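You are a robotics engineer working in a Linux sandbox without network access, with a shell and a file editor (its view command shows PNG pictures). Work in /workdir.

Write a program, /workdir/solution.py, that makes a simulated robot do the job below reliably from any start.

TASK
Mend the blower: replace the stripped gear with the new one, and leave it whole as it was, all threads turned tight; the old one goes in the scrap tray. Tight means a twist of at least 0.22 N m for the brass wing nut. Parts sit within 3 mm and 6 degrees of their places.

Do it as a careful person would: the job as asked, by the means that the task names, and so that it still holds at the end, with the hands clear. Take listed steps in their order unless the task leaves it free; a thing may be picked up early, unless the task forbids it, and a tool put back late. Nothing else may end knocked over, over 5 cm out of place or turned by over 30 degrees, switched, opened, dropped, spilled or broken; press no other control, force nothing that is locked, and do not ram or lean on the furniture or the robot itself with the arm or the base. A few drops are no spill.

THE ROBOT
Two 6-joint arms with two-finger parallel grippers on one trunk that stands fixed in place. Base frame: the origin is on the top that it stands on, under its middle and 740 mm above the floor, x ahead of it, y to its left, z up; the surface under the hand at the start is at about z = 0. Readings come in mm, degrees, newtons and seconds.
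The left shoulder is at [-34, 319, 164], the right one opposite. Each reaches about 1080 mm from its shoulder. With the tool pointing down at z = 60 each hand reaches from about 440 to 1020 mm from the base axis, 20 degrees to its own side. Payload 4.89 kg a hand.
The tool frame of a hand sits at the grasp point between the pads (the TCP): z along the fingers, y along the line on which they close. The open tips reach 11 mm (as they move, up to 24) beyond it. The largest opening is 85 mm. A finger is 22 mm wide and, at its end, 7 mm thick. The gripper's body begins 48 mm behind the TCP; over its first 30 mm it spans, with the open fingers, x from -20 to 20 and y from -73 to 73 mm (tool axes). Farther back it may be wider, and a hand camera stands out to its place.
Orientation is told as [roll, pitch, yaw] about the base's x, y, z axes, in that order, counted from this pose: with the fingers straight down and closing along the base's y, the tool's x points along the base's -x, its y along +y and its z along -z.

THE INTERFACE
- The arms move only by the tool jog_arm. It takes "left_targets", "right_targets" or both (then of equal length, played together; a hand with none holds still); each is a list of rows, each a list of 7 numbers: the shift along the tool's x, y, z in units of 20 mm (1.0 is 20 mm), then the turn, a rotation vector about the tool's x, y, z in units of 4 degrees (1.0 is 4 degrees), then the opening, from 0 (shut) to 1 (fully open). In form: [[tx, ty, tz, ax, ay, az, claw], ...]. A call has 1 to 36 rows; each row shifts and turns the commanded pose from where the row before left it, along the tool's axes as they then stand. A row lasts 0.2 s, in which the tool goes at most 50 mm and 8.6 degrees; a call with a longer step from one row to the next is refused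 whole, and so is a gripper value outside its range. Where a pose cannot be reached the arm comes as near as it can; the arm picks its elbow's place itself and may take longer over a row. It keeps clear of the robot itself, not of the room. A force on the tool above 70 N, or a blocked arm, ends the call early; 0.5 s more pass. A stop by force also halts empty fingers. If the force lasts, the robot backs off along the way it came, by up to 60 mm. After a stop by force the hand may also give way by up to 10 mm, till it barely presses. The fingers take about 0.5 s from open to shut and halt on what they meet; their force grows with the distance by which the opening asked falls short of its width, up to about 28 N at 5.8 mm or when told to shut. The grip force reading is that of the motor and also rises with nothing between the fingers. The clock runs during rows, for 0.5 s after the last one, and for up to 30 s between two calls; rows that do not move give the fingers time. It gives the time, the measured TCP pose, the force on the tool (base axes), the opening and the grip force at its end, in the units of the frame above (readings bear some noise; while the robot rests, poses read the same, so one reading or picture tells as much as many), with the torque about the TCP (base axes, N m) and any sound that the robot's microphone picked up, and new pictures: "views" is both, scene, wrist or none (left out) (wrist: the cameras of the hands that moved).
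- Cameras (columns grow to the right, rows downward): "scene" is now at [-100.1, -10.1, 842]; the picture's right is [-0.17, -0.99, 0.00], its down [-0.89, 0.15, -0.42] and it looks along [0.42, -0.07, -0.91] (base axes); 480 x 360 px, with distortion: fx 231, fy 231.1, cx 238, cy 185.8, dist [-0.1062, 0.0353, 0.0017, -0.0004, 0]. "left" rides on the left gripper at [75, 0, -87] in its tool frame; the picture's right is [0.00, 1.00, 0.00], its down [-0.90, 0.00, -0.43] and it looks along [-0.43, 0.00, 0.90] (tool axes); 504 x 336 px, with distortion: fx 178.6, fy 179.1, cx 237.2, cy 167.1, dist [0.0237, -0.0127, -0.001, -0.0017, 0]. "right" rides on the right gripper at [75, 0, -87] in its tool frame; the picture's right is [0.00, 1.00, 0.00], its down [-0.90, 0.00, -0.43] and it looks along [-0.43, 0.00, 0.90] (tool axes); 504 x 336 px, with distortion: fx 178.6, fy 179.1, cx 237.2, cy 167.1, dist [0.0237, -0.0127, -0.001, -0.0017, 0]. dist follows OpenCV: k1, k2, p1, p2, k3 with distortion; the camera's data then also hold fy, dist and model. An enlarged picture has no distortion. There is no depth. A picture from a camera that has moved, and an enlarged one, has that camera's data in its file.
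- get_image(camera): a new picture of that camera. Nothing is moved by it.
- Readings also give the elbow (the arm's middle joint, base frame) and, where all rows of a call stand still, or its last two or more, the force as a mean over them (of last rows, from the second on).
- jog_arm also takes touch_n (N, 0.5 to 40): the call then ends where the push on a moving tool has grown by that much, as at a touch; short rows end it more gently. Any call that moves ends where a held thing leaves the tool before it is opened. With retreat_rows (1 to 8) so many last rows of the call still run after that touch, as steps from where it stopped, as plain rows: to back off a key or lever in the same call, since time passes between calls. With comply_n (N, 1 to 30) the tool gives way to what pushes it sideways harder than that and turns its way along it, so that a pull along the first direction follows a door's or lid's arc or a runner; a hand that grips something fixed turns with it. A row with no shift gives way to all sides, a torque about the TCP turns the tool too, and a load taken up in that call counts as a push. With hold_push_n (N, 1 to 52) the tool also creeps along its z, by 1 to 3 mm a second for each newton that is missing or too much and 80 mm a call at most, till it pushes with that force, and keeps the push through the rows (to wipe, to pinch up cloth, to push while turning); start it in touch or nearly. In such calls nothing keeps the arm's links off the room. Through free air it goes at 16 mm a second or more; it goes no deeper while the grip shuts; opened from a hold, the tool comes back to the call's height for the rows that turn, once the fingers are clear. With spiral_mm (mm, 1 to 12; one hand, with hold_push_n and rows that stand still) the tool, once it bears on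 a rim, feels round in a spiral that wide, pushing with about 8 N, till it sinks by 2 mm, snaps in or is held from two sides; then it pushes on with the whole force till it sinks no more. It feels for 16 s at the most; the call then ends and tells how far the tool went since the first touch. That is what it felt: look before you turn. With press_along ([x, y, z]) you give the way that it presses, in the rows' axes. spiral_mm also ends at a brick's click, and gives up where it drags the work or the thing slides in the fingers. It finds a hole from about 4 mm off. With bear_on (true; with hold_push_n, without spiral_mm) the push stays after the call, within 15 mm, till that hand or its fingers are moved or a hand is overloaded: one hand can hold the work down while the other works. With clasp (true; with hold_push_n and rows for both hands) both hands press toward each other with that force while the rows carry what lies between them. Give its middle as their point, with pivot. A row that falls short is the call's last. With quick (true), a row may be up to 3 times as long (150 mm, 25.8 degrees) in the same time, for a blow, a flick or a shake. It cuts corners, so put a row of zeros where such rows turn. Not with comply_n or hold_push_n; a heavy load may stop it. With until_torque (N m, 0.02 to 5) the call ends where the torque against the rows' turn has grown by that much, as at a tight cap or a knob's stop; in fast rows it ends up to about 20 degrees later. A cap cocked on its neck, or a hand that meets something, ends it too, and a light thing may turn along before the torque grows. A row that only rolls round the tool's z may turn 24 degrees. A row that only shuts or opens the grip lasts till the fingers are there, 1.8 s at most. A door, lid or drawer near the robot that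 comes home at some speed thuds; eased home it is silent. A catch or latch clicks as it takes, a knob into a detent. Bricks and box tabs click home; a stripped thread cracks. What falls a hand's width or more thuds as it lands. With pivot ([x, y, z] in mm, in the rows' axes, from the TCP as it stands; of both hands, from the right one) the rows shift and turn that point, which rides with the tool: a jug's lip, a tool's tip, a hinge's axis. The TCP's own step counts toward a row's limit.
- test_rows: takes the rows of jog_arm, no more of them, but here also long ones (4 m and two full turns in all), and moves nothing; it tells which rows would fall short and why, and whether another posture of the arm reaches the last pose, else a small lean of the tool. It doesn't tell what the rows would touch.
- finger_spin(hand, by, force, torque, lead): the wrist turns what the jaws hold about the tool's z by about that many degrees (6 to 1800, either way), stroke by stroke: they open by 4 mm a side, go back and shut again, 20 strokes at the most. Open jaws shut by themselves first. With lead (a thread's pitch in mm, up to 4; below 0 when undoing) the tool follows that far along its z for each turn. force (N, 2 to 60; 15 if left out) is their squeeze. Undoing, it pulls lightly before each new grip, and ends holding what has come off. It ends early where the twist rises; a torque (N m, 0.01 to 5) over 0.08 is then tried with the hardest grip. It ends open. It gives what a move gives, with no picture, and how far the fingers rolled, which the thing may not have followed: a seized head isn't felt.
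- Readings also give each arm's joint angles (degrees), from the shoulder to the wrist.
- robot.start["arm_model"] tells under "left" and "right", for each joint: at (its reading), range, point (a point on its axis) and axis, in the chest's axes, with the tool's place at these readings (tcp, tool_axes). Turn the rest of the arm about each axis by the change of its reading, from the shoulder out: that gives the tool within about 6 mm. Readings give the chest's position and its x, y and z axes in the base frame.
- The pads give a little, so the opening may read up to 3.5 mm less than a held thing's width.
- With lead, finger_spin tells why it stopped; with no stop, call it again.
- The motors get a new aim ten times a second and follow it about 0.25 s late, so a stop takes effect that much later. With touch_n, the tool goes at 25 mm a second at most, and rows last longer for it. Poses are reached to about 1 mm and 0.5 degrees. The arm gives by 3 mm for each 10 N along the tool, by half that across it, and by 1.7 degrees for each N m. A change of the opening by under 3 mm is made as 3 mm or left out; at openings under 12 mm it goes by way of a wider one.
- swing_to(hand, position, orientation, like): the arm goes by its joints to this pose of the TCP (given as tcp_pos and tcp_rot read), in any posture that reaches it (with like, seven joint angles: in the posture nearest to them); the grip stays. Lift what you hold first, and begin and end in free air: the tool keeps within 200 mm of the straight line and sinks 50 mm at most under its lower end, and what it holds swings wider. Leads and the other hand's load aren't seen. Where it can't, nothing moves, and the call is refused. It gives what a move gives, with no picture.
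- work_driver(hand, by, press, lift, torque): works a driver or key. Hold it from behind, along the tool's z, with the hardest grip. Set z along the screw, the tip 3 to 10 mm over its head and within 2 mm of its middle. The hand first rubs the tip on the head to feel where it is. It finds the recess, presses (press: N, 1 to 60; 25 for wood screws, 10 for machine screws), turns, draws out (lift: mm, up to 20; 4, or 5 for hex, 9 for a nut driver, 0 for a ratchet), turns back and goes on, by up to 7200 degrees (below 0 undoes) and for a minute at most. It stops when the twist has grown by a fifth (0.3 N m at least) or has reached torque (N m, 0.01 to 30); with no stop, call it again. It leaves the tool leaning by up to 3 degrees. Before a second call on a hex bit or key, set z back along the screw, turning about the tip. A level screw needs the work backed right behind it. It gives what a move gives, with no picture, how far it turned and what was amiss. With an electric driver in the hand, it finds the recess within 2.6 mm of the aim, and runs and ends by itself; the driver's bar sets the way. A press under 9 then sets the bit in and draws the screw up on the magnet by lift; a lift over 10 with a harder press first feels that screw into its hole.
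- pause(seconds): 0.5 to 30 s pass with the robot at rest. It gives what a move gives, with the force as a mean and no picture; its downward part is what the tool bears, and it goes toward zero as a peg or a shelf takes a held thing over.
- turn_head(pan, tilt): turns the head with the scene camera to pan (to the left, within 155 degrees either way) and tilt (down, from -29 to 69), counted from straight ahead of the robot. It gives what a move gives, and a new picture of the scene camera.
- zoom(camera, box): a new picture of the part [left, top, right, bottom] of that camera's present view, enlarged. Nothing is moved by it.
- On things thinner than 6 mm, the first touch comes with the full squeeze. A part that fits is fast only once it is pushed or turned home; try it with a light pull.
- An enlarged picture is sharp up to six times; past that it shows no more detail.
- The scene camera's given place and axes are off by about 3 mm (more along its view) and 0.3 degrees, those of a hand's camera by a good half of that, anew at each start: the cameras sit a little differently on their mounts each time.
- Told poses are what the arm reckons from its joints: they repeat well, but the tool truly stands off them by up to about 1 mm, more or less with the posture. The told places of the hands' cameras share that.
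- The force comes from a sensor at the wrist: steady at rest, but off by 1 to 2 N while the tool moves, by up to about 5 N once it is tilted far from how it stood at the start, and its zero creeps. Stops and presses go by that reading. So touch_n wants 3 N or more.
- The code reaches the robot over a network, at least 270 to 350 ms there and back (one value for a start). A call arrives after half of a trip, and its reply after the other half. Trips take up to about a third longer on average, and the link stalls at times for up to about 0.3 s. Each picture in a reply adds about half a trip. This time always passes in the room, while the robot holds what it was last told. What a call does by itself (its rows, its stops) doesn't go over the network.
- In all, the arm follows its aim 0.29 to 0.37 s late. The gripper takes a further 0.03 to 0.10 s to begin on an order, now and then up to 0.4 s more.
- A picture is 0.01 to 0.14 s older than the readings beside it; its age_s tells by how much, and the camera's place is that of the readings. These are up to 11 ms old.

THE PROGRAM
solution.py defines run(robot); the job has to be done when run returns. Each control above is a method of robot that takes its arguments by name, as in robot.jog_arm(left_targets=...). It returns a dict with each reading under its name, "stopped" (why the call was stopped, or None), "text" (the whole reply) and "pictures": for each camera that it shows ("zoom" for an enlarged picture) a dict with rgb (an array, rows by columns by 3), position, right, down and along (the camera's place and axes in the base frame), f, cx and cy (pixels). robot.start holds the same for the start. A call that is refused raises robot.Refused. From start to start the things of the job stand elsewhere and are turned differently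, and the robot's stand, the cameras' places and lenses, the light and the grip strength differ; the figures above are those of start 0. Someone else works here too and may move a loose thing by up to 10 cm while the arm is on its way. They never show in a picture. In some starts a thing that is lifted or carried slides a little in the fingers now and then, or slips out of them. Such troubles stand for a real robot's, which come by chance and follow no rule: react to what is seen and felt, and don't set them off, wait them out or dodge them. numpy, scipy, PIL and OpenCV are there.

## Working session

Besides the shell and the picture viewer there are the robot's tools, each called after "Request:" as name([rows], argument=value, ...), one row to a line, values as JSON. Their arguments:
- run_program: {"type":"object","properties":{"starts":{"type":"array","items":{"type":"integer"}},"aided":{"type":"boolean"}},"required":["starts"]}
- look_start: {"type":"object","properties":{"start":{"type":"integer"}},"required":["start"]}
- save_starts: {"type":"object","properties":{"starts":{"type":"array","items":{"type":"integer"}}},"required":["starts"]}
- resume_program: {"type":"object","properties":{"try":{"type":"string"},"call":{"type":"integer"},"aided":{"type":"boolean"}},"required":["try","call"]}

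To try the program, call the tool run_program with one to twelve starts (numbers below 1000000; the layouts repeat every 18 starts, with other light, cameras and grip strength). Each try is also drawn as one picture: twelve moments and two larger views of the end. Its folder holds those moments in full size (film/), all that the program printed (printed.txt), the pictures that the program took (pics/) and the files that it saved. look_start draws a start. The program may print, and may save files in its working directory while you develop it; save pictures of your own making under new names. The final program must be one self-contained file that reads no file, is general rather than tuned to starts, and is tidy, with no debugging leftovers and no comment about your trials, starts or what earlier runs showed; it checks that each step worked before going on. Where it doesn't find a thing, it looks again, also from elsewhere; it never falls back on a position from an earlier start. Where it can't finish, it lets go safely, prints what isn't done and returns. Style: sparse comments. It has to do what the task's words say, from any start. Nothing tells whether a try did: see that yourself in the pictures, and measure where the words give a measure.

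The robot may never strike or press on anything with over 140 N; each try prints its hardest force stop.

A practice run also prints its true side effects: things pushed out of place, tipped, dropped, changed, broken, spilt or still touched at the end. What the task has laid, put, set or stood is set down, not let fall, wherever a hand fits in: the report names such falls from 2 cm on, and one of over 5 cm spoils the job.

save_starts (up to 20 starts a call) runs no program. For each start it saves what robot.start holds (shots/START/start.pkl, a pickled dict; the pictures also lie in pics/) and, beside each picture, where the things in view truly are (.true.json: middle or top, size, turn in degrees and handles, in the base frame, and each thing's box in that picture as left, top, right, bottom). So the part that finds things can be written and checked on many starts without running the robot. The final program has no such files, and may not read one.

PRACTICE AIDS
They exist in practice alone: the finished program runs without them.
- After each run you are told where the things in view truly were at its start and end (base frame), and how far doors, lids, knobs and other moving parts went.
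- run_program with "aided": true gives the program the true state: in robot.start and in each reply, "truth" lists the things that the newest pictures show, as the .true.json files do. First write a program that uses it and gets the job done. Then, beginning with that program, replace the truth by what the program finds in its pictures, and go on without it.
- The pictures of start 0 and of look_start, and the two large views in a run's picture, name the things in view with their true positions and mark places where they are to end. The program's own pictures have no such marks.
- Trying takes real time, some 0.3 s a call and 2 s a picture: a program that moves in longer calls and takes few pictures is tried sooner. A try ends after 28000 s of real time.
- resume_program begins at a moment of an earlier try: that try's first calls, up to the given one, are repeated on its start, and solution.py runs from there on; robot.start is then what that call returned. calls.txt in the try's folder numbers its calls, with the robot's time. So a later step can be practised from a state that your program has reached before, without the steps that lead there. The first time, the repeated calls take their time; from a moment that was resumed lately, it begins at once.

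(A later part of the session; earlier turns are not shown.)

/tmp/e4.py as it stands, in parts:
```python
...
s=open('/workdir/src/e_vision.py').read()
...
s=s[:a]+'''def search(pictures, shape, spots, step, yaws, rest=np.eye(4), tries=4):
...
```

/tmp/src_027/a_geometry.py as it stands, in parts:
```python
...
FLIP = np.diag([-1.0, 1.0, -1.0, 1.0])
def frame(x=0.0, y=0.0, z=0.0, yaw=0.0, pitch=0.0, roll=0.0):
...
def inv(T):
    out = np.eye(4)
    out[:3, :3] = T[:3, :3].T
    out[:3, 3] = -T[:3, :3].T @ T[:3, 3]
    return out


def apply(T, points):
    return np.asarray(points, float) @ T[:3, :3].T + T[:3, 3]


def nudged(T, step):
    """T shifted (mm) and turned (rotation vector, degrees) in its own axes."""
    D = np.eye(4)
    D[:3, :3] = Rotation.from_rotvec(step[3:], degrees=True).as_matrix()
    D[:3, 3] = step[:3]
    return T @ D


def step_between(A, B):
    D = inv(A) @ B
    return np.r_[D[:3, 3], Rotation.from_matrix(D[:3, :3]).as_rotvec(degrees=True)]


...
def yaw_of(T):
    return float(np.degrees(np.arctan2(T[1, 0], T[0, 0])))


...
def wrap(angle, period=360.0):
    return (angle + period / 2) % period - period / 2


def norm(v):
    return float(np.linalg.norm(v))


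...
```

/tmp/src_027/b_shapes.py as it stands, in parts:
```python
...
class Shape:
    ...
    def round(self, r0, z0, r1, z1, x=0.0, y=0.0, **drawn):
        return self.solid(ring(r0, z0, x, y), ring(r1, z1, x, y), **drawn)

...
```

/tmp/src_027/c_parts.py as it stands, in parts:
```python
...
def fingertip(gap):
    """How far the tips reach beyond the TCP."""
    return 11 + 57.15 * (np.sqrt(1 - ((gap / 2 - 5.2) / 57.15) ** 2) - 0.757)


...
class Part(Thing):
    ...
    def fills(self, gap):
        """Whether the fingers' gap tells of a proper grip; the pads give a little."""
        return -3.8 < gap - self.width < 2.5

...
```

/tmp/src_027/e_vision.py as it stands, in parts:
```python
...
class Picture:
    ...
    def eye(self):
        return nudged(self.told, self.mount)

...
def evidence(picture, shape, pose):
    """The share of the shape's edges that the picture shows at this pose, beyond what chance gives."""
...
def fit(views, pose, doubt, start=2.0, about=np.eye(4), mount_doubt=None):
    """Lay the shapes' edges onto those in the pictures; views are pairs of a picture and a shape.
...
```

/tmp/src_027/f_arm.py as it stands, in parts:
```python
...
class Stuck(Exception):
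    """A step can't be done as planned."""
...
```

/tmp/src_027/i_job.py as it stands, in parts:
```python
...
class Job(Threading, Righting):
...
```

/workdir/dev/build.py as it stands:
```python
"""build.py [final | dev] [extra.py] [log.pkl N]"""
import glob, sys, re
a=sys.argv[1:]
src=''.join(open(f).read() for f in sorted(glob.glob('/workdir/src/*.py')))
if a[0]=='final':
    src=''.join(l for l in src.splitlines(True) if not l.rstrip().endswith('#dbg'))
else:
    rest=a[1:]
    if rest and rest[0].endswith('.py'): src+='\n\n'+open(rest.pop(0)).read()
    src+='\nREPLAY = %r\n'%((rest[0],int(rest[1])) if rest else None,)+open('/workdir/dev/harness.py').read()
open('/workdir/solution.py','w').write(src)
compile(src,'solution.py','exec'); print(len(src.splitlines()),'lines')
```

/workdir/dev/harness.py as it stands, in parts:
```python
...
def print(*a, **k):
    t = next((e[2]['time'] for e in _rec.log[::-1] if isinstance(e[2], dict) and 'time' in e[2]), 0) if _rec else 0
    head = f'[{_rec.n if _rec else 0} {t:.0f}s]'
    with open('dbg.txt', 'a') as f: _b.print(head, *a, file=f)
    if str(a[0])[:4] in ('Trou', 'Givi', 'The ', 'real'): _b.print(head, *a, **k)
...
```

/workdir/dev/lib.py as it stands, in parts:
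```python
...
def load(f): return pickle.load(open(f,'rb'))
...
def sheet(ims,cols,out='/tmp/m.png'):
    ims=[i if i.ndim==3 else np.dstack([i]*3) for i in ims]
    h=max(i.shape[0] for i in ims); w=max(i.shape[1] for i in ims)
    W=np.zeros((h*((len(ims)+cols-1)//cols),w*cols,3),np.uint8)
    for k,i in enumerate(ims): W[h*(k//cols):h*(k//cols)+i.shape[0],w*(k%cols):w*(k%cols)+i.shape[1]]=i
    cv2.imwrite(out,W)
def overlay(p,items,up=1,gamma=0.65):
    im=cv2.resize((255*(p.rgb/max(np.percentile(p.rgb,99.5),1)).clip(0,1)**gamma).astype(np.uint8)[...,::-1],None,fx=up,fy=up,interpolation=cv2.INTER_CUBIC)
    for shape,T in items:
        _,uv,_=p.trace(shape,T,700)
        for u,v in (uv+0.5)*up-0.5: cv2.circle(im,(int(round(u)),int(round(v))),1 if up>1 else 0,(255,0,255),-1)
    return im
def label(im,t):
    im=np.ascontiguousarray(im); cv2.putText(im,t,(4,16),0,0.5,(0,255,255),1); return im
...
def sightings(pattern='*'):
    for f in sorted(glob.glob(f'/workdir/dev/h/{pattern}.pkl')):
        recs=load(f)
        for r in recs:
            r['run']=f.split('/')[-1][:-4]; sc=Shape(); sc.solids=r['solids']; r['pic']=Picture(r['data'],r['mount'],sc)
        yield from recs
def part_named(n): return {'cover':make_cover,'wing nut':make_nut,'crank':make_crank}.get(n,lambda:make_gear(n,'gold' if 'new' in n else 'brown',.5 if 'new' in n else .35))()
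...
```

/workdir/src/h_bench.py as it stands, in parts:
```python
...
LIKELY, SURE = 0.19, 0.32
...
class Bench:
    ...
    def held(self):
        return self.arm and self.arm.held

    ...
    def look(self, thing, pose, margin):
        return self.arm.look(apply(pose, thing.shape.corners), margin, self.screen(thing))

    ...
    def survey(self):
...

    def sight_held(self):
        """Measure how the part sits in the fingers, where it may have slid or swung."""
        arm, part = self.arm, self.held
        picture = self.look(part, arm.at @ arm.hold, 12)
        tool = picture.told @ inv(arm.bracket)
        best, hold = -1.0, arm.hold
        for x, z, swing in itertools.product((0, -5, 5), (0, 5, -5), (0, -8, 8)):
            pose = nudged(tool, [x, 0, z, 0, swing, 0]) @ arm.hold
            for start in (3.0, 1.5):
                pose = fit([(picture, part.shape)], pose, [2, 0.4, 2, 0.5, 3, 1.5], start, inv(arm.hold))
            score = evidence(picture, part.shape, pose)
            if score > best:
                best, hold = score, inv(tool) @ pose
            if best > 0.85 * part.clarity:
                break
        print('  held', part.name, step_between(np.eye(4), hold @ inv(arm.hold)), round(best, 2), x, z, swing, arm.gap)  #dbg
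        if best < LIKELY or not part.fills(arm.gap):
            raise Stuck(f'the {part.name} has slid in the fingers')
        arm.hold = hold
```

View /tmp/m.png

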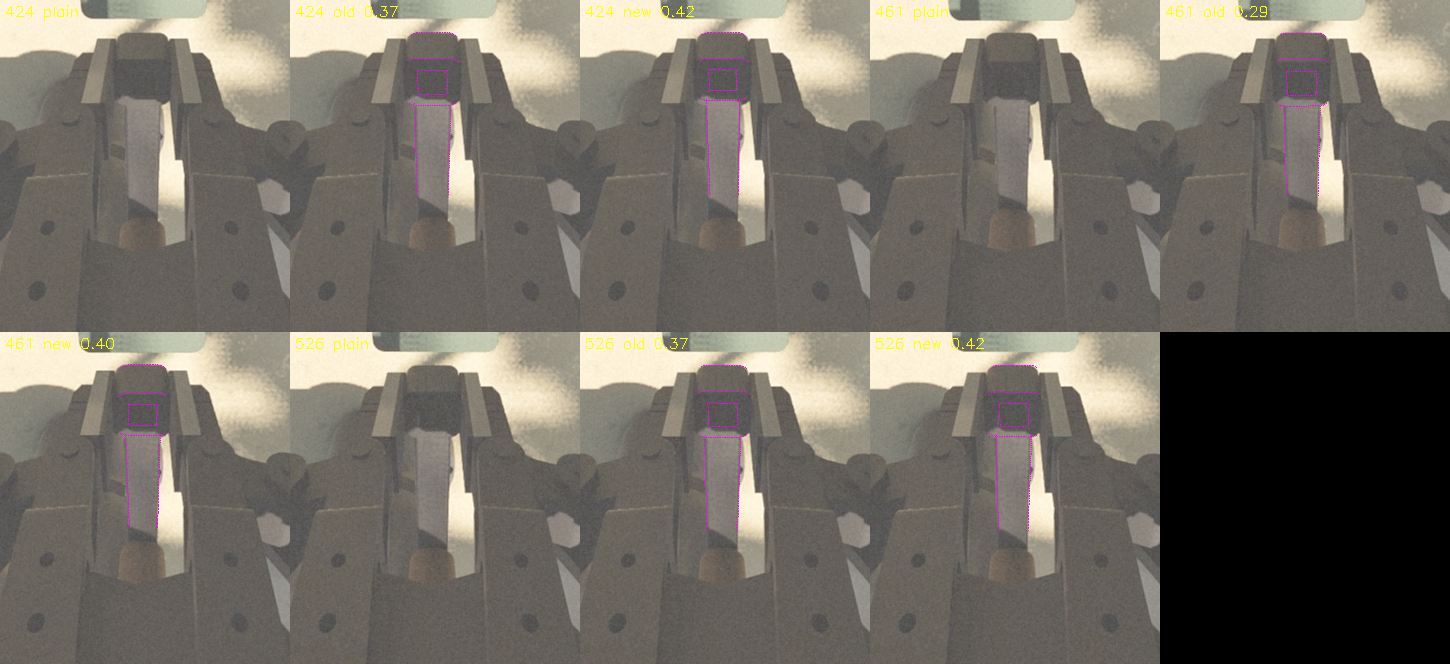

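```bash
cd /workdir/dev; cat > t_held.py <<'E'
from lib import *
from multiprocessing import Pool
def old(p,part,tool,hold0,first):
    best, hold = -1.0, hold0
    for x, z, swing in itertools.product((0, -5, 5), (0, 5, -5), (0, -8, 8)):
        pose = nudged(tool, [x, 0, z, 0, swing, 0]) @ hold0
        for start in (3.0, 1.5):
            pose = fit([(p, part.shape)], pose, [2, 0.4, 2, 0.5, 3, 1.5], start, inv(hold0))
        score = evidence(p, part.shape, pose)
        if score > best: best, hold = score, inv(tool) @ pose
        if best > 0.85 * part.clarity: break
    return hold,best
def mk(sx,pen):
    def new(p,part,tool,hold0,first):
        pads=frame(z=fingertip(part.width)-6)
        best, hold = -1.0, hold0
        for x, z, swing in itertools.product((0, -5, 5), (0, 5, -5), (0, -8, 8)):
            pose = nudged(tool@pads, [x, 0, z, 0, swing, 0]) @inv(pads) @ hold0
            for start in (3.0, 1.5):
                pose = fit([(p, part.shape)], pose, [sx, 0.4, 2, 0.5, 3, 1.5], start, inv(hold0)@pads)
            slid=step_between(tool@pads,pose@inv(hold0)@pads)
            score = evidence(p, part.shape, pose)*np.exp(-pen*abs(slid[0]))
            if score > best: best, hold = score, inv(tool) @ pose
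            if best > 0.85 * part.clarity: break
        return hold,best
    return new
EST={'none':lambda p,part,tool,h,f:(h,0),'old':old,'.7':mk(.7,.1),'.4':mk(.4,.1),'.25':mk(.25,.1)}
def one(run):
    recs=list(sightings(run)); L=load(f'/workdir/runs/{run}/log.pkl'); out=[]
    for i,r in enumerate(recs):
        if r['kind']!='sight_held' or recs[i-1]['kind']=='sight_held' or (recs[i-1]['held']): continue
        chain=[r]; j=i+1
        while j<len(recs) and recs[j]['held']==r['name']:
            if recs[j]['kind']=='sight_held': chain.append(recs[j])
            j+=1
        part=part_named(r['name']); truth=None
        if j<len(recs) and recs[j]['kind']=='sight' and recs[j]['name']==r['name'] and recs[j]['n']-chain[-1]['n']<7:
            rd=L[recs[j]['n']-3][2]; a=r['arm']
            at=frame(*rd[a+'_tcp_pos'],*rd[a+'_tcp_rot'][::-1])@FLIP
            truth=inv(at)@recs[j]['pose']
        res={}
        for k,f in EST.items():
            h=r['hold']
            for c in chain: h,s=f(c['pic'],part,c['pic'].told@inv(c['bracket']),h,c is r)
            res[k]=(h,s)
        out.append(dict(run=run,n=chain[-1]['n'],name=r['name'],h0=r['hold'],truth=truth,res=res,grip=part.grip))
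    return out
if __name__=='__main__':
    runs=[f.split('/')[-1][:-4] for f in sorted(glob.glob('h/02*.pkl'))]
    with Pool(2) as p: R=sum(p.map(one,runs),[])
    pickle.dump(R,open('/tmp/held.pkl','wb'))
E
export OMP_NUM_THREADS=1; time python t_held.py; cat > t_held2.py <<'E'
from lib import *
R=load('/tmp/held.pkl')
for name in ('crank','wing nut','cover'):
    for k in R[0]['res']:
        E=np.array([apply(r['res'][k][0],r['grip'])-apply(r['truth'],r['grip']) for r in R if r['name']==name and r['truth'] is not None])
        print(f'{name:9s}{k:5s}',len(E),'mean',E.mean(0),'sd',E.std(0),'max',np.abs(E).max(0))
for r in R:
    d={k:(apply(h,r['grip'])-apply(r['h0'],r['grip']))[[0,2]] for k,(h,s) in r['res'].items()}
    if max(abs(v[0]) for v in d.values())>1.8: print(r['run'],r['n'],r['name'],{k:np.round(v,1).tolist() for k,v in d.items() if k!='none'},r['truth'] is not None and (apply(r['truth'],r['grip'])-apply(r['h0'],r['grip']))[[0,2]])
E
python t_held2.py
```

```text
crank    none  25 mean [ 0.29 -0.01 -0.75] sd [0.47 0.52 1.06] max [0.98 1.25 3.54]
crank    old   25 mean [ 0.39  0.17 -0.5 ] sd [0.73 0.4  1.23] max [1.48 1.36 3.32]
crank    .7    25 mean [ 0.41  0.16 -0.53] sd [0.71 0.41 1.22] max [1.48 1.4  3.33]
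crank    .4    25 mean [ 0.42  0.16 -0.57] sd [0.66 0.4  1.15] max [1.48 1.4  3.06]
crank    .25   25 mean [ 0.41  0.17 -0.58] sd [0.65 0.4  1.04] max [1.47 1.4  2.75]
wing nut none  24 mean [ 0.25 -0.24 -0.71] sd [0.67 0.4  0.67] max [1.57 0.98 2.15]
wing nut old   24 mean [-0.47  0.02  0.28] sd [0.45 0.27 0.71] max [1.76 0.62 1.36]
wing nut .7    24 mean [-0.46  0.01  0.26] sd [0.44 0.27 0.71] max [1.75 0.61 1.34]
wing nut .4    24 mean [-0.43  0.01  0.22] sd [0.43 0.27 0.7 ] max [1.7  0.62 1.28]
wing nut .25   24 mean [-0.34  0.01  0.08] sd [0.42 0.27 0.71] max [1.55 0.61 1.29]
cover    none  33 mean [ 0.09 -0.22  0.05] sd [0.64 0.39 0.43] max [1.53 1.03 1.06]
cover    old   33 mean [ 0.07 -0.04  0.14] sd [0.43 0.27 0.42] max [1.11 0.89 0.81]
cover    .7    33 mean [ 0.07 -0.04  0.14] sd [0.43 0.27 0.42] max [1.11 0.89 0.81]
cover    .4    33 mean [ 0.07 -0.04  0.14] sd [0.43 0.27 0.42] max [1.11 0.89 0.81]
cover    .25   33 mean [ 0.07 -0.04  0.14] sd [0.43 0.27 0.42] max [1.11 0.89 0.81]
029_start259 90 wing nut {'old': [-1.8, 1.7], '.7': [-1.8, 1.6], '.4': [-1.7, 1.5], '.25': [-1.5, 1.0]} [-1.15  1.29]
029_start261 424 crank {'old': [-4.8, 8.1], '.7': [-0.8, 0.7], '.4': [-0.4, 0.2], '.25': [-0.2, -0.1]} False
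029_start261 461 crank {'old': [-2.6, 4.2], '.7': [-0.0, -0.4], '.4': [0.1, -0.5], '.25': [0.2, -0.6]} False
real	5m24.861s
user	9m39.511s
sys	0m0.983s
```

```bash
cd /workdir; python - <<'E'
f='src/h_bench.py'; s=open(f).read()
a=s.index('    def sight_held(self):')
new='''    def sight_held(self):
        """Measure how the part sits in the fingers. It may have slid along them or swung, but hardly moves across."""
        arm, part = self.arm, self.held
        picture = self.look(part, arm.at @ arm.hold, 12)
        tool, pads = picture.told @ inv(arm.bracket), frame(z=fingertip(part.width) - 6)
        best, hold, grip = -1.0, arm.hold, inv(arm.hold) @ pads
        for x, z, swing in itertools.product((0, -5, 5), (0, 5, -5), (0, -8, 8)):
            pose = nudged(tool @ pads, [x, 0, z, 0, swing, 0]) @ inv(grip)
            for start in (3.0, 1.5):
                pose = fit([(picture, part.shape)], pose, [0.4, 0.4, 2, 0.5, 3, 1.5], start, grip)
            across = step_between(tool @ pads, pose @ grip)[0]
            score = evidence(picture, part.shape, pose) * np.exp(-abs(across) / 10)
            if score > best:
                best, hold = score, inv(tool) @ pose
            if best > 0.85 * part.clarity:
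                break
        print('  held', part.name, step_between(np.eye(4), hold @ inv(arm.hold)), round(best, 2), x, z, swing, arm.gap)  #dbg
        if best < LIKELY or not part.fills(arm.gap):
            raise Stuck(f'the {part.name} has slid in the fingers')
        arm.hold = hold
'''
open(f,'w').write(s[:a]+new)
E
cat dev/x_survey2.py; python - <<'E'
import pickle,numpy as np
R=pickle.load(open('/tmp/held.pkl','rb'))
for n in ('stripped gear','new gear','crank','wing nut','cover'):
    print(n,[np.round(sorted(r['res'][k][1] for r in R if r['name']==n)[:4],2).tolist() for k in ('old','.4')])
E
```

```text
def run(robot):
    job = Job(robot)
    try: job.survey()
    finally:
        for n in ('left','right'): job.link('get_image', camera=n)
stripped gear [[0.28, 0.3, 0.31, 0.32], [0.27, 0.31, 0.31, 0.32]]
new gear [[0.16, 0.4, 0.42, 0.43], [0.17, 0.19, 0.4, 0.41]]
crank [[0.35, 0.4, 0.42, 0.42], [0.36, 0.38, 0.39, 0.39]]
wing nut [[0.52, 0.52, 0.55, 0.57], [0.52, 0.54, 0.55, 0.56]]
cover [[0.56, 0.58, 0.61, 0.61], [0.55, 0.57, 0.6, 0.6]]
```

```bash
cd /workdir; cat > /tmp/g.py <<'E'
import sys; sys.path.insert(0,'/workdir/dev')
from lib import *
R=load('/tmp/held.pkl'); ims=[]
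for r in R:
    if r['name']=='new gear' and r['res']['.4'][1]<0.3:
        print(r['run'],r['n'],{k:(round(s,2),step_between(r['h0'],h).round(1).tolist()) for k,(h,s) in r['res'].items()})
        for c in sightings(r['run']):
            if c['kind']=='sight_held' and r['n']-4<=c['n']<=r['n']:
                p=c['pic']; part=part_named(c['name']); tool=p.told@inv(c['bracket'])
                ims+=[label(overlay(p,[(part.shape,tool@h)],1),f"{r['run']} {c['n']} {t}") for h,t in ((r['h0'],'nominal'),(r['res']['old'][0],'old'),(r['res']['.4'][0],'new'))]
sheet(ims,3)
E
python /tmp/g.py
```

```text
023_start238 150 {'none': (0, [0.0, 0.0, 0.0, 0.0, 0.0, 0.0]), 'old': (0.16, [-0.3, -0.4, -0.3, -0.2, -0.1, -0.8]), '.7': (np.float64(0.16), [-0.2, -0.3, -0.3, 0.2, -0.3, -1.1]), '.4': (np.float64(0.17), [-0.1, -0.2, -0.2, 0.2, -0.4, -1.1]), '.25': (np.float64(0.18), [0.1, -0.1, 0.1, 0.3, -0.6, -1.1])}
029_start261 258 {'none': (0, [0.0, 0.0, 0.0, 0.0, 0.0, 0.0]), 'old': (0.44, [-0.1, -0.0, -4.1, 0.0, 0.0, 7.9]), '.7': (np.float64(0.18), [1.1, 0.5, -3.7, 1.7, -4.5, 5.4]), '.4': (np.float64(0.19), [1.2, 0.6, -3.5, 1.8, -4.5, 5.5]), '.25': (np.float64(0.44), [-0.1, -0.1, -4.1, -0.1, 0.1, 7.9])}
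```

View /tmp/m.png

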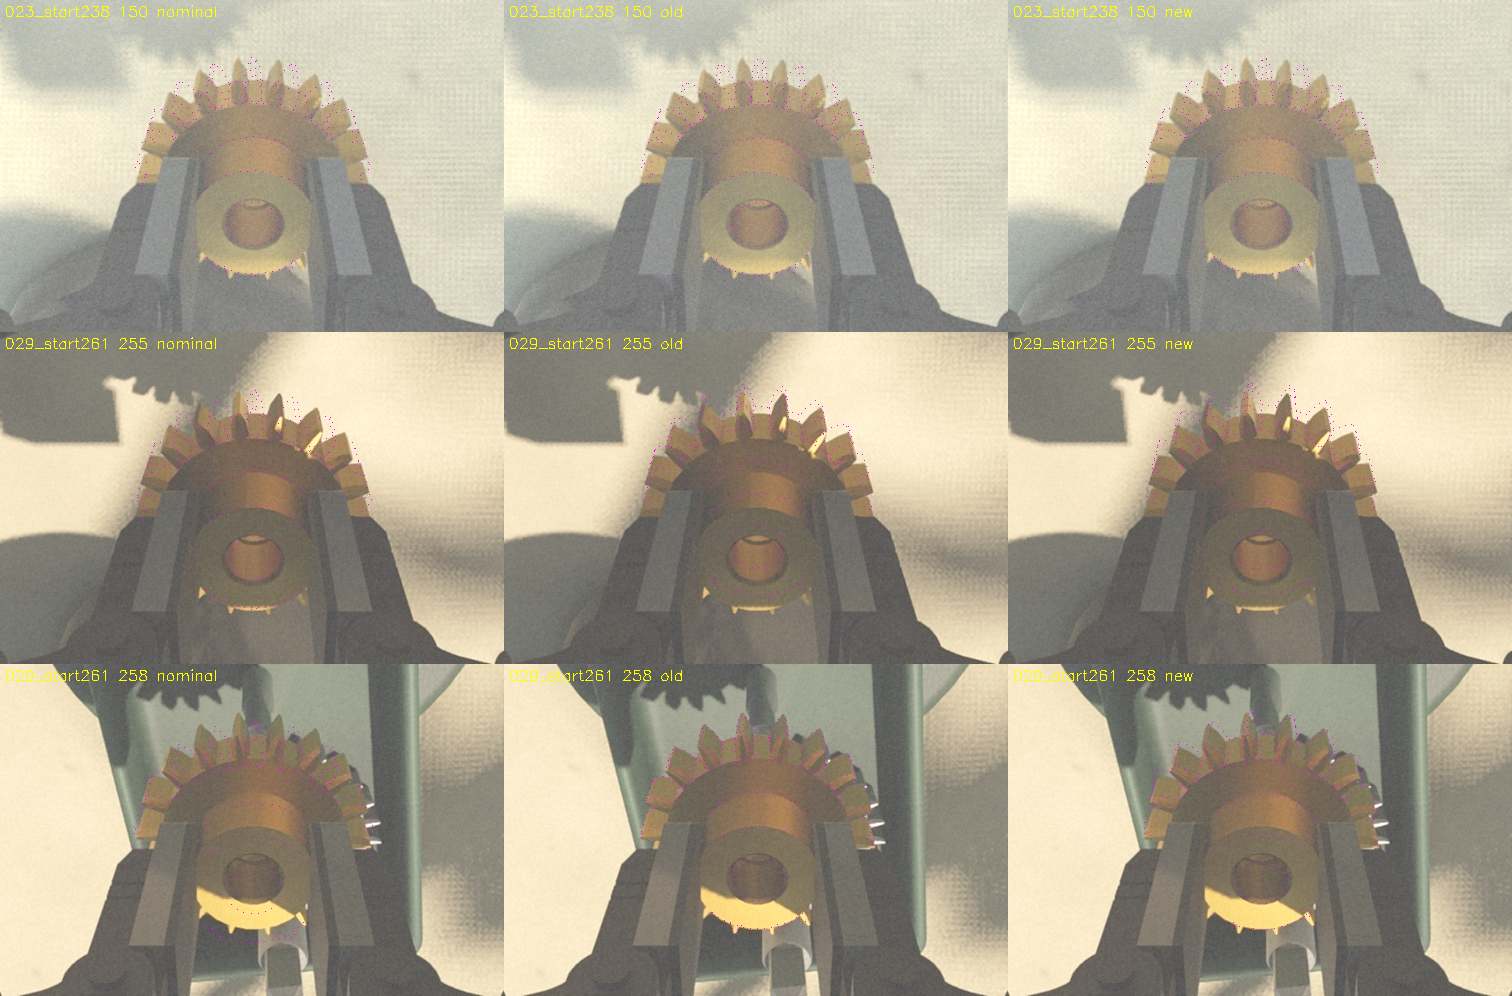

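```bash
cd /workdir; python - <<'E'
f='src/h_bench.py'; s=open(f).read()
s=s.replace('''        for x, z, swing in itertools.product((0, -5, 5), (0, 5, -5), (0, -8, 8)):
            pose = nudged(tool @ pads, [x, 0, z, 0, swing, 0]) @ inv(grip)
''','''        for swing, z, turn in itertools.product((0, -7, 7), (0, 5, -5), (0, -7, 7)):
            pose = nudged(tool @ pads, [0, 0, z, 0, swing, turn]) @ inv(grip)
''').replace('''            across = step_between(tool @ pads, pose @ grip)[0]
            score = evidence(picture, part.shape, pose) * np.exp(-abs(across) / 10)
''','''            score = evidence(picture, part.shape, pose)
''').replace("round(best, 2), x, z, swing, arm.gap","round(best, 2), swing, z, turn, arm.gap").replace("It may have slid along them or swung, but hardly moves across.","where it may have slid along them, swung or turned.").replace("sits in the fingers. where","sits in the fingers, where")
open(f,'w').write(s)
f='dev/t_held.py'; s=open(f).read()
a=s.index('def mk('); b=s.index('def one(')
s=s[:a]+'''def mk(sx):
    def new(p,part,tool,hold0,first):
        pads=frame(z=fingertip(part.width)-6)
        best, hold, grip = -1.0, hold0, inv(hold0)@pads
        for swing, z, turn in itertools.product((0, -7, 7), (0, 5, -5), (0, -7, 7)):
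            pose = nudged(tool @ pads, [0, 0, z, 0, swing, turn]) @ inv(grip)
            for start in (3.0, 1.5):
                pose = fit([(p, part.shape)], pose, [sx, 0.4, 2, 0.5, 3, 1.5], start, grip)
            score = evidence(p, part.shape, pose)
            if score > best: best, hold = score, inv(tool) @ pose
            if best > 0.85 * part.clarity: break
        return hold,best
    return new
EST={'none':lambda p,part,tool,h,f:(h,0),'old':old,'.4':mk(.4),'.25':mk(.25)}
'''+s[b:]
open(f,'w').write(s)
E
cd dev; cat >> t_held2.py <<'E'
for n in ('stripped gear','new gear','crank','wing nut','cover'):
    print(n,[np.round(sorted(r['res'][k][1] for r in R if r['name']==n)[:4],2).tolist() for k in ('old','.4','.25')])
for r in R:
    d=step_between(r['res']['old'][0],r['res']['.4'][0]); d[5]=wrap(d[5],20)
    if norm(d[:3])>1 or norm(d[3:])>1.5: print(r['run'],r['n'],r['name'],d,[round(r['res'][k][1],2) for k in ('old','.4')],step_between(r['h0'],r['res']['.4'][0]))
E
export OMP_NUM_THREADS=1; python t_held.py; python t_held2.py
```

```text
crank    none  25 mean [ 0.29 -0.01 -0.75] sd [0.47 0.52 1.06] max [0.98 1.25 3.54]
crank    old   25 mean [ 0.39  0.17 -0.5 ] sd [0.73 0.4  1.23] max [1.48 1.36 3.32]
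crank    .4    25 mean [ 0.5   0.16 -0.65] sd [0.61 0.39 1.07] max [1.5  1.4  3.06]
crank    .25   25 mean [ 0.48  0.16 -0.67] sd [0.59 0.4  0.96] max [1.48 1.4  2.75]
wing nut none  24 mean [ 0.25 -0.24 -0.71] sd [0.67 0.4  0.67] max [1.57 0.98 2.15]
wing nut old   24 mean [-0.47  0.02  0.28] sd [0.45 0.27 0.71] max [1.76 0.62 1.36]
wing nut .4    24 mean [-0.43  0.02  0.22] sd [0.43 0.27 0.7 ] max [1.7  0.62 1.28]
wing nut .25   24 mean [-0.35  0.01  0.09] sd [0.41 0.27 0.69] max [1.55 0.61 1.29]
cover    none  33 mean [ 0.09 -0.22  0.05] sd [0.64 0.39 0.43] max [1.53 1.03 1.06]
cover    old   33 mean [ 0.07 -0.04  0.14] sd [0.43 0.27 0.42] max [1.11 0.89 0.81]
cover    .4    33 mean [ 0.07 -0.04  0.14] sd [0.43 0.27 0.42] max [1.11 0.89 0.81]
cover    .25   33 mean [ 0.07 -0.04  0.14] sd [0.43 0.27 0.42] max [1.11 0.89 0.81]
029_start259 90 wing nut {'old': [-1.8, 1.7], '.4': [-1.7, 1.5], '.25': [-1.5, 1.0]} [-1.15  1.29]
029_start261 424 crank {'old': [-4.8, 8.1], '.4': [-0.6, 0.4], '.25': [-0.9, 0.5]} False
029_start261 461 crank {'old': [-2.6, 4.2], '.4': [0.1, -0.5], '.25': [0.2, -0.6]} False
stripped gear [[0.28, 0.3, 0.31, 0.32], [0.28, 0.3, 0.31, 0.32], [0.27, 0.3, 0.31, 0.32]]
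new gear [[0.16, 0.4, 0.42, 0.43], [0.42, 0.42, 0.43, 0.44], [0.41, 0.42, 0.43, 0.45]]
crank [[0.35, 0.4, 0.42, 0.42], [0.37, 0.39, 0.4, 0.41], [0.37, 0.38, 0.39, 0.41]]
wing nut [[0.52, 0.52, 0.55, 0.57], [0.53, 0.55, 0.56, 0.56], [0.53, 0.55, 0.56, 0.56]]
cover [[0.56, 0.58, 0.61, 0.61], [0.56, 0.58, 0.61, 0.61], [0.56, 0.58, 0.61, 0.61]]
023_start237 297 crank [ 0.61 -0.32 -1.17 -0.21  0.62  1.17] [0.55, 0.56] [-0.02  0.36 -1.23  0.04  0.02  0.77]
023_start238 150 new gear [-0.22 -0.01 -0.23 -0.14  0.44  8.61] [0.16, 0.46] [-0.56 -0.4  -0.55 -0.3   0.37  7.8 ]
023_start240 316 crank [ 0.63  0.89 -6.08  1.34  2.09 -0.51] [0.35, 0.41] [ 0.02  0.29 -6.7   1.41  2.58 -0.68]
029_start258 127 stripped gear [ 0.54 -0.02  0.04  0.05 -1.88  0.01] [0.28, 0.28] [ 0.86 -0.83  0.23 -0.29 -0.17  0.14]
029_start261 424 crank [-4.41  0.05  7.54 -0.09 -2.07 -0.15] [0.42, 0.39] [ 0.61 -0.04 -0.4  -0.06  0.11  0.5 ]
029_start261 461 crank [-2.92 -0.4   4.43 -0.2  -1.4   0.11] [0.4, 0.37] [-0.18 -0.07  0.47 -0.    2.91  0.62]
029_start262 36 crank [-0.56 -0.02  0.83 -0.2   0.02 -0.02] [0.58, 0.56] [ 0.54  0.51 -0.16  0.01  0.79  0.02]
029_start265 287 crank [-1.39  0.14 -1.22  0.01  1.23 -0.11] [0.51, 0.5] [ 0.18  0.72 -0.17  0.19  0.13 -0.75]
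029_start268 36 crank [-0.94 -0.03  0.99 -0.3   0.27 -0.04] [0.66, 0.65] [ 0.3   0.75 -0.46  0.01  5.6  -0.09]
```

```bash
cd /workdir; python - <<'E'
f='src/h_bench.py'; s=open(f).read()
s=s.replace('''            score = evidence(picture, part.shape, pose)
            if score > best:
                best, hold = score, inv(tool) @ pose
''','''            slid = norm(step_between(tool @ pads, pose @ grip)[:3])
            score = evidence(picture, part.shape, pose) * (1 - slid / 30)
            if score > best:
                best, hold = score, inv(tool) @ pose
''').replace("[0.4, 0.4, 2, 0.5, 3, 1.5], start, grip","[0.3, 0.4, 2, 0.5, 3, 1.5], start, grip")
open(f,'w').write(s)
f='dev/t_held.py'; s=open(f).read()
s=s.replace('''            score = evidence(p, part.shape, pose)
            if score > best: best, hold = score, inv(tool) @ pose
            if best > 0.85 * part.clarity: break
        return hold,best
    return new''','''            score = evidence(p, part.shape, pose)*(1-norm(step_between(tool @ pads, pose @ grip)[:3])/30)
            if score > best: best, hold = score, inv(tool) @ pose
            if best > 0.85 * part.clarity: break
        return hold,best
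    return new''').replace("'.4':mk(.4),'.25':mk(.25)","'.4':mk(.3)").replace("h/02*.pkl","h/0*.pkl")
open(f,'w').write(s)
f='dev/t_held2.py'; s=open(f).read()
s=s.replace(",'.25')",")")+'''
print('slides',[(r['name'],round(step_between(r['h0'],r['res']['old'][0])[2],1),round(step_between(r['h0'],r['res']['.4'][0])[2],1),round(r['res']['.4'][1],2)) for r in R if abs(step_between(r['h0'],r['res']['old'][0])[2])>2.5])
'''
open(f,'w').write(s)
E
cd dev; ls h | wc -l; export OMP_NUM_THREADS=1; python t_held.py; python t_held2.py | sed 's/np.float64//g'
```

```text
31
crank    none  31 mean [ 0.24 -0.01 -0.7 ] sd [0.52 0.5  0.98] max [1.   1.25 3.54]
crank    old   31 mean [ 0.44  0.14 -0.58] sd [0.71 0.38 1.17] max [1.69 1.36 3.32]
crank    .4    31 mean [ 0.49  0.14 -0.68] sd [0.56 0.37 1.  ] max [1.5  1.4  2.87]
wing nut none  30 mean [ 0.23 -0.24 -0.74] sd [0.62 0.41 0.68] max [1.57 0.98 2.15]
wing nut old   30 mean [-0.39  0.01  0.24] sd [0.45 0.27 0.67] max [1.76 0.62 1.36]
wing nut .4    30 mean [-0.32  0.01  0.13] sd [0.42 0.27 0.64] max [1.62 0.62 1.22]
cover    none  39 mean [ 0.03 -0.21  0.02] sd [0.63 0.38 0.44] max [1.53 1.03 1.06]
cover    old   39 mean [ 0.1  -0.06  0.08] sd [0.42 0.26 0.44] max [1.11 0.89 1.01]
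cover    .4    39 mean [ 0.1  -0.06  0.08] sd [0.42 0.26 0.44] max [1.11 0.89 1.01]
015_start189 35 crank {'old': [2.5, -1.7], '.4': [0.9, -0.4]} [ 0.76 -0.3 ]
029_start259 90 wing nut {'old': [-1.8, 1.7], '.4': [-1.6, 1.3]} [-1.15  1.29]
029_start261 424 crank {'old': [-4.8, 8.1], '.4': [-0.6, 0.4]} False
029_start261 461 crank {'old': [-2.6, 4.2], '.4': [0.1, -0.6]} False
stripped gear [[0.28, 0.3, 0.31, 0.32], [0.28, 0.3, 0.3, 0.32]]
new gear [[0.16, 0.4, 0.42, 0.43], [0.38, 0.41, 0.42, 0.42]]
crank [[0.35, 0.4, 0.42, 0.42], [0.33, 0.37, 0.38, 0.39]]
wing nut [[0.52, 0.52, 0.55, 0.57], [0.52, 0.55, 0.55, 0.56]]
cover [[0.56, 0.58, 0.61, 0.61], [0.56, 0.56, 0.57, 0.61]]
015_start189 35 crank [-1.66  0.04 -1.32  0.09  1.4  -0.03] [0.51, 0.47] [ 0.92 -0.63  0.36  0.04 -0.55  0.17]
023_start237 297 crank [ 0.61 -0.32 -1.17 -0.21  0.62  1.17] [0.55, 0.56] [-0.02  0.36 -1.24  0.04  0.02  0.77]
023_start238 150 new gear [-0.19 -0.   -0.16 -0.15  0.46  8.61] [0.16, 0.45] [-0.53 -0.38 -0.48 -0.3   0.4   7.8 ]
023_start240 316 crank [ 1.44 -0.06  1.16  0.35 -1.33  0.18] [0.35, 0.33] [ 0.89 -0.67  0.52  0.42 -0.85  0.02]
029_start258 127 stripped gear [ 0.39  0.03 -0.03  0.16 -1.59 -0.06] [0.28, 0.28] [ 0.7  -0.79  0.16 -0.18  0.12  0.07]
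029_start259 303 crank [ 0.67  0.   -0.89 -0.03 -0.15  0.01] [0.69, 0.66] [-0.47  0.04 -0.12 -0.11  0.05 -0.01]
029_start261 424 crank [-4.4   0.06  7.53 -0.09 -2.07 -0.16] [0.42, 0.38] [ 0.62 -0.04 -0.41 -0.06  0.1   0.49]
029_start261 461 crank [-3.   -0.41  4.54 -0.2  -1.42  0.11] [0.4, 0.37] [-0.25 -0.08  0.59 -0.    2.89  0.61]
029_start261 526 crank [-0.54 -0.13  0.94 -0.26 -0.5   0.03] [0.42, 0.39] [ 0.16  0.43 -0.88 -0.18  1.04 -0.11]
029_start265 287 crank [-1.33  0.01 -1.23 -0.03  1.16 -0.04] [0.51, 0.49] [ 0.24  0.59 -0.17  0.15  0.06 -0.69]
029_start268 36 crank [-1.32 -0.02  1.4  -0.29  0.36 -0.05] [0.66, 0.62] [-0.04  0.76 -0.02  0.02  5.69 -0.1 ]
slides [('cover', (-7.0), (-7.0), 0.56), ('cover', (-3.7), (-3.7), 0.71), ('cover', (-3.4), (-3.4), 0.75), ('cover', (-3.7), (-3.7), 0.57), ('new gear', (-4.1), (-4.0), 0.38), ('crank', (-8.1), (-0.4), 0.38), ('crank', (-4.2), (0.6), 0.37), ('new gear', (-3.4), (-3.4), 0.47), ('cover', (-3.9), (-3.9), 0.73), ('wing nut', (-3.5), (-3.3), 0.61), ('cover', (-4.0), (-4.0), 0.7), ('wing nut', (-6.3), (-6.5), 0.56)]
```

```bash
cd /workdir; cat > dev/x_survey3.py <<'E'
def run(robot):
    job = Job(robot)
    job.survey()
    for t in job.things[:4]: print('found', t.name, '|', *(np.round([*t.pose[:2, 3], yaw_of(t.pose)], 1) if t.pose is not None else (0, 0, 0)))
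    print('found box |', *np.round(job.space.table.box))
E
cat > dev/chk_survey.py <<'E'
from lib import *
import re
LAY=load('/workdir/dev/lay.pkl')
for d in sorted(glob.glob('/workdir/runs/'+sys.argv[1]+'*/dbg.txt')):
    s=int(d.split('start')[1].split('/')[0]); T=LAY[s%18]; txt=open(d).read()
    F={m[0].strip():np.array(m[1].split(),float) for m in re.findall(r'found (.*?)\| (.*)',txt)}
    if not F: print(s,'NONE',txt[-300:]); continue
    L=T['leaflet']; Ft=frame(*L['centre'][:2],0,L['yaw']+90)@frame(-96.5)
    lf=[(float(m[3]),norm(np.array(m[:2],float)-Ft[:2,3])) for m in re.findall(r'\] leaflet \[ *(\S+) +(\S+)\] (\S+) (\S+)',txt)]
    e=[norm(F['blower'][:2]-T['brass wing nut']['centre'][:2]),norm(F['scrap tray'][:2]-T['scrap tray']['centre'][:2]),norm(F['leaflet'][:2]-Ft[:2,3]),norm(F['new gear'][:2]-T['new gear']['centre'][:2])]
    print(s,np.round(e),'leaflet',max(lf)[0],max([a for a,b in lf if b>35] or [0]),len(lf),'finds',re.findall(r'find .* (\S+)\n',txt),F['box'])
E
python dev/build.py dev dev/x_survey3.py
```

```text
2146 lines
```

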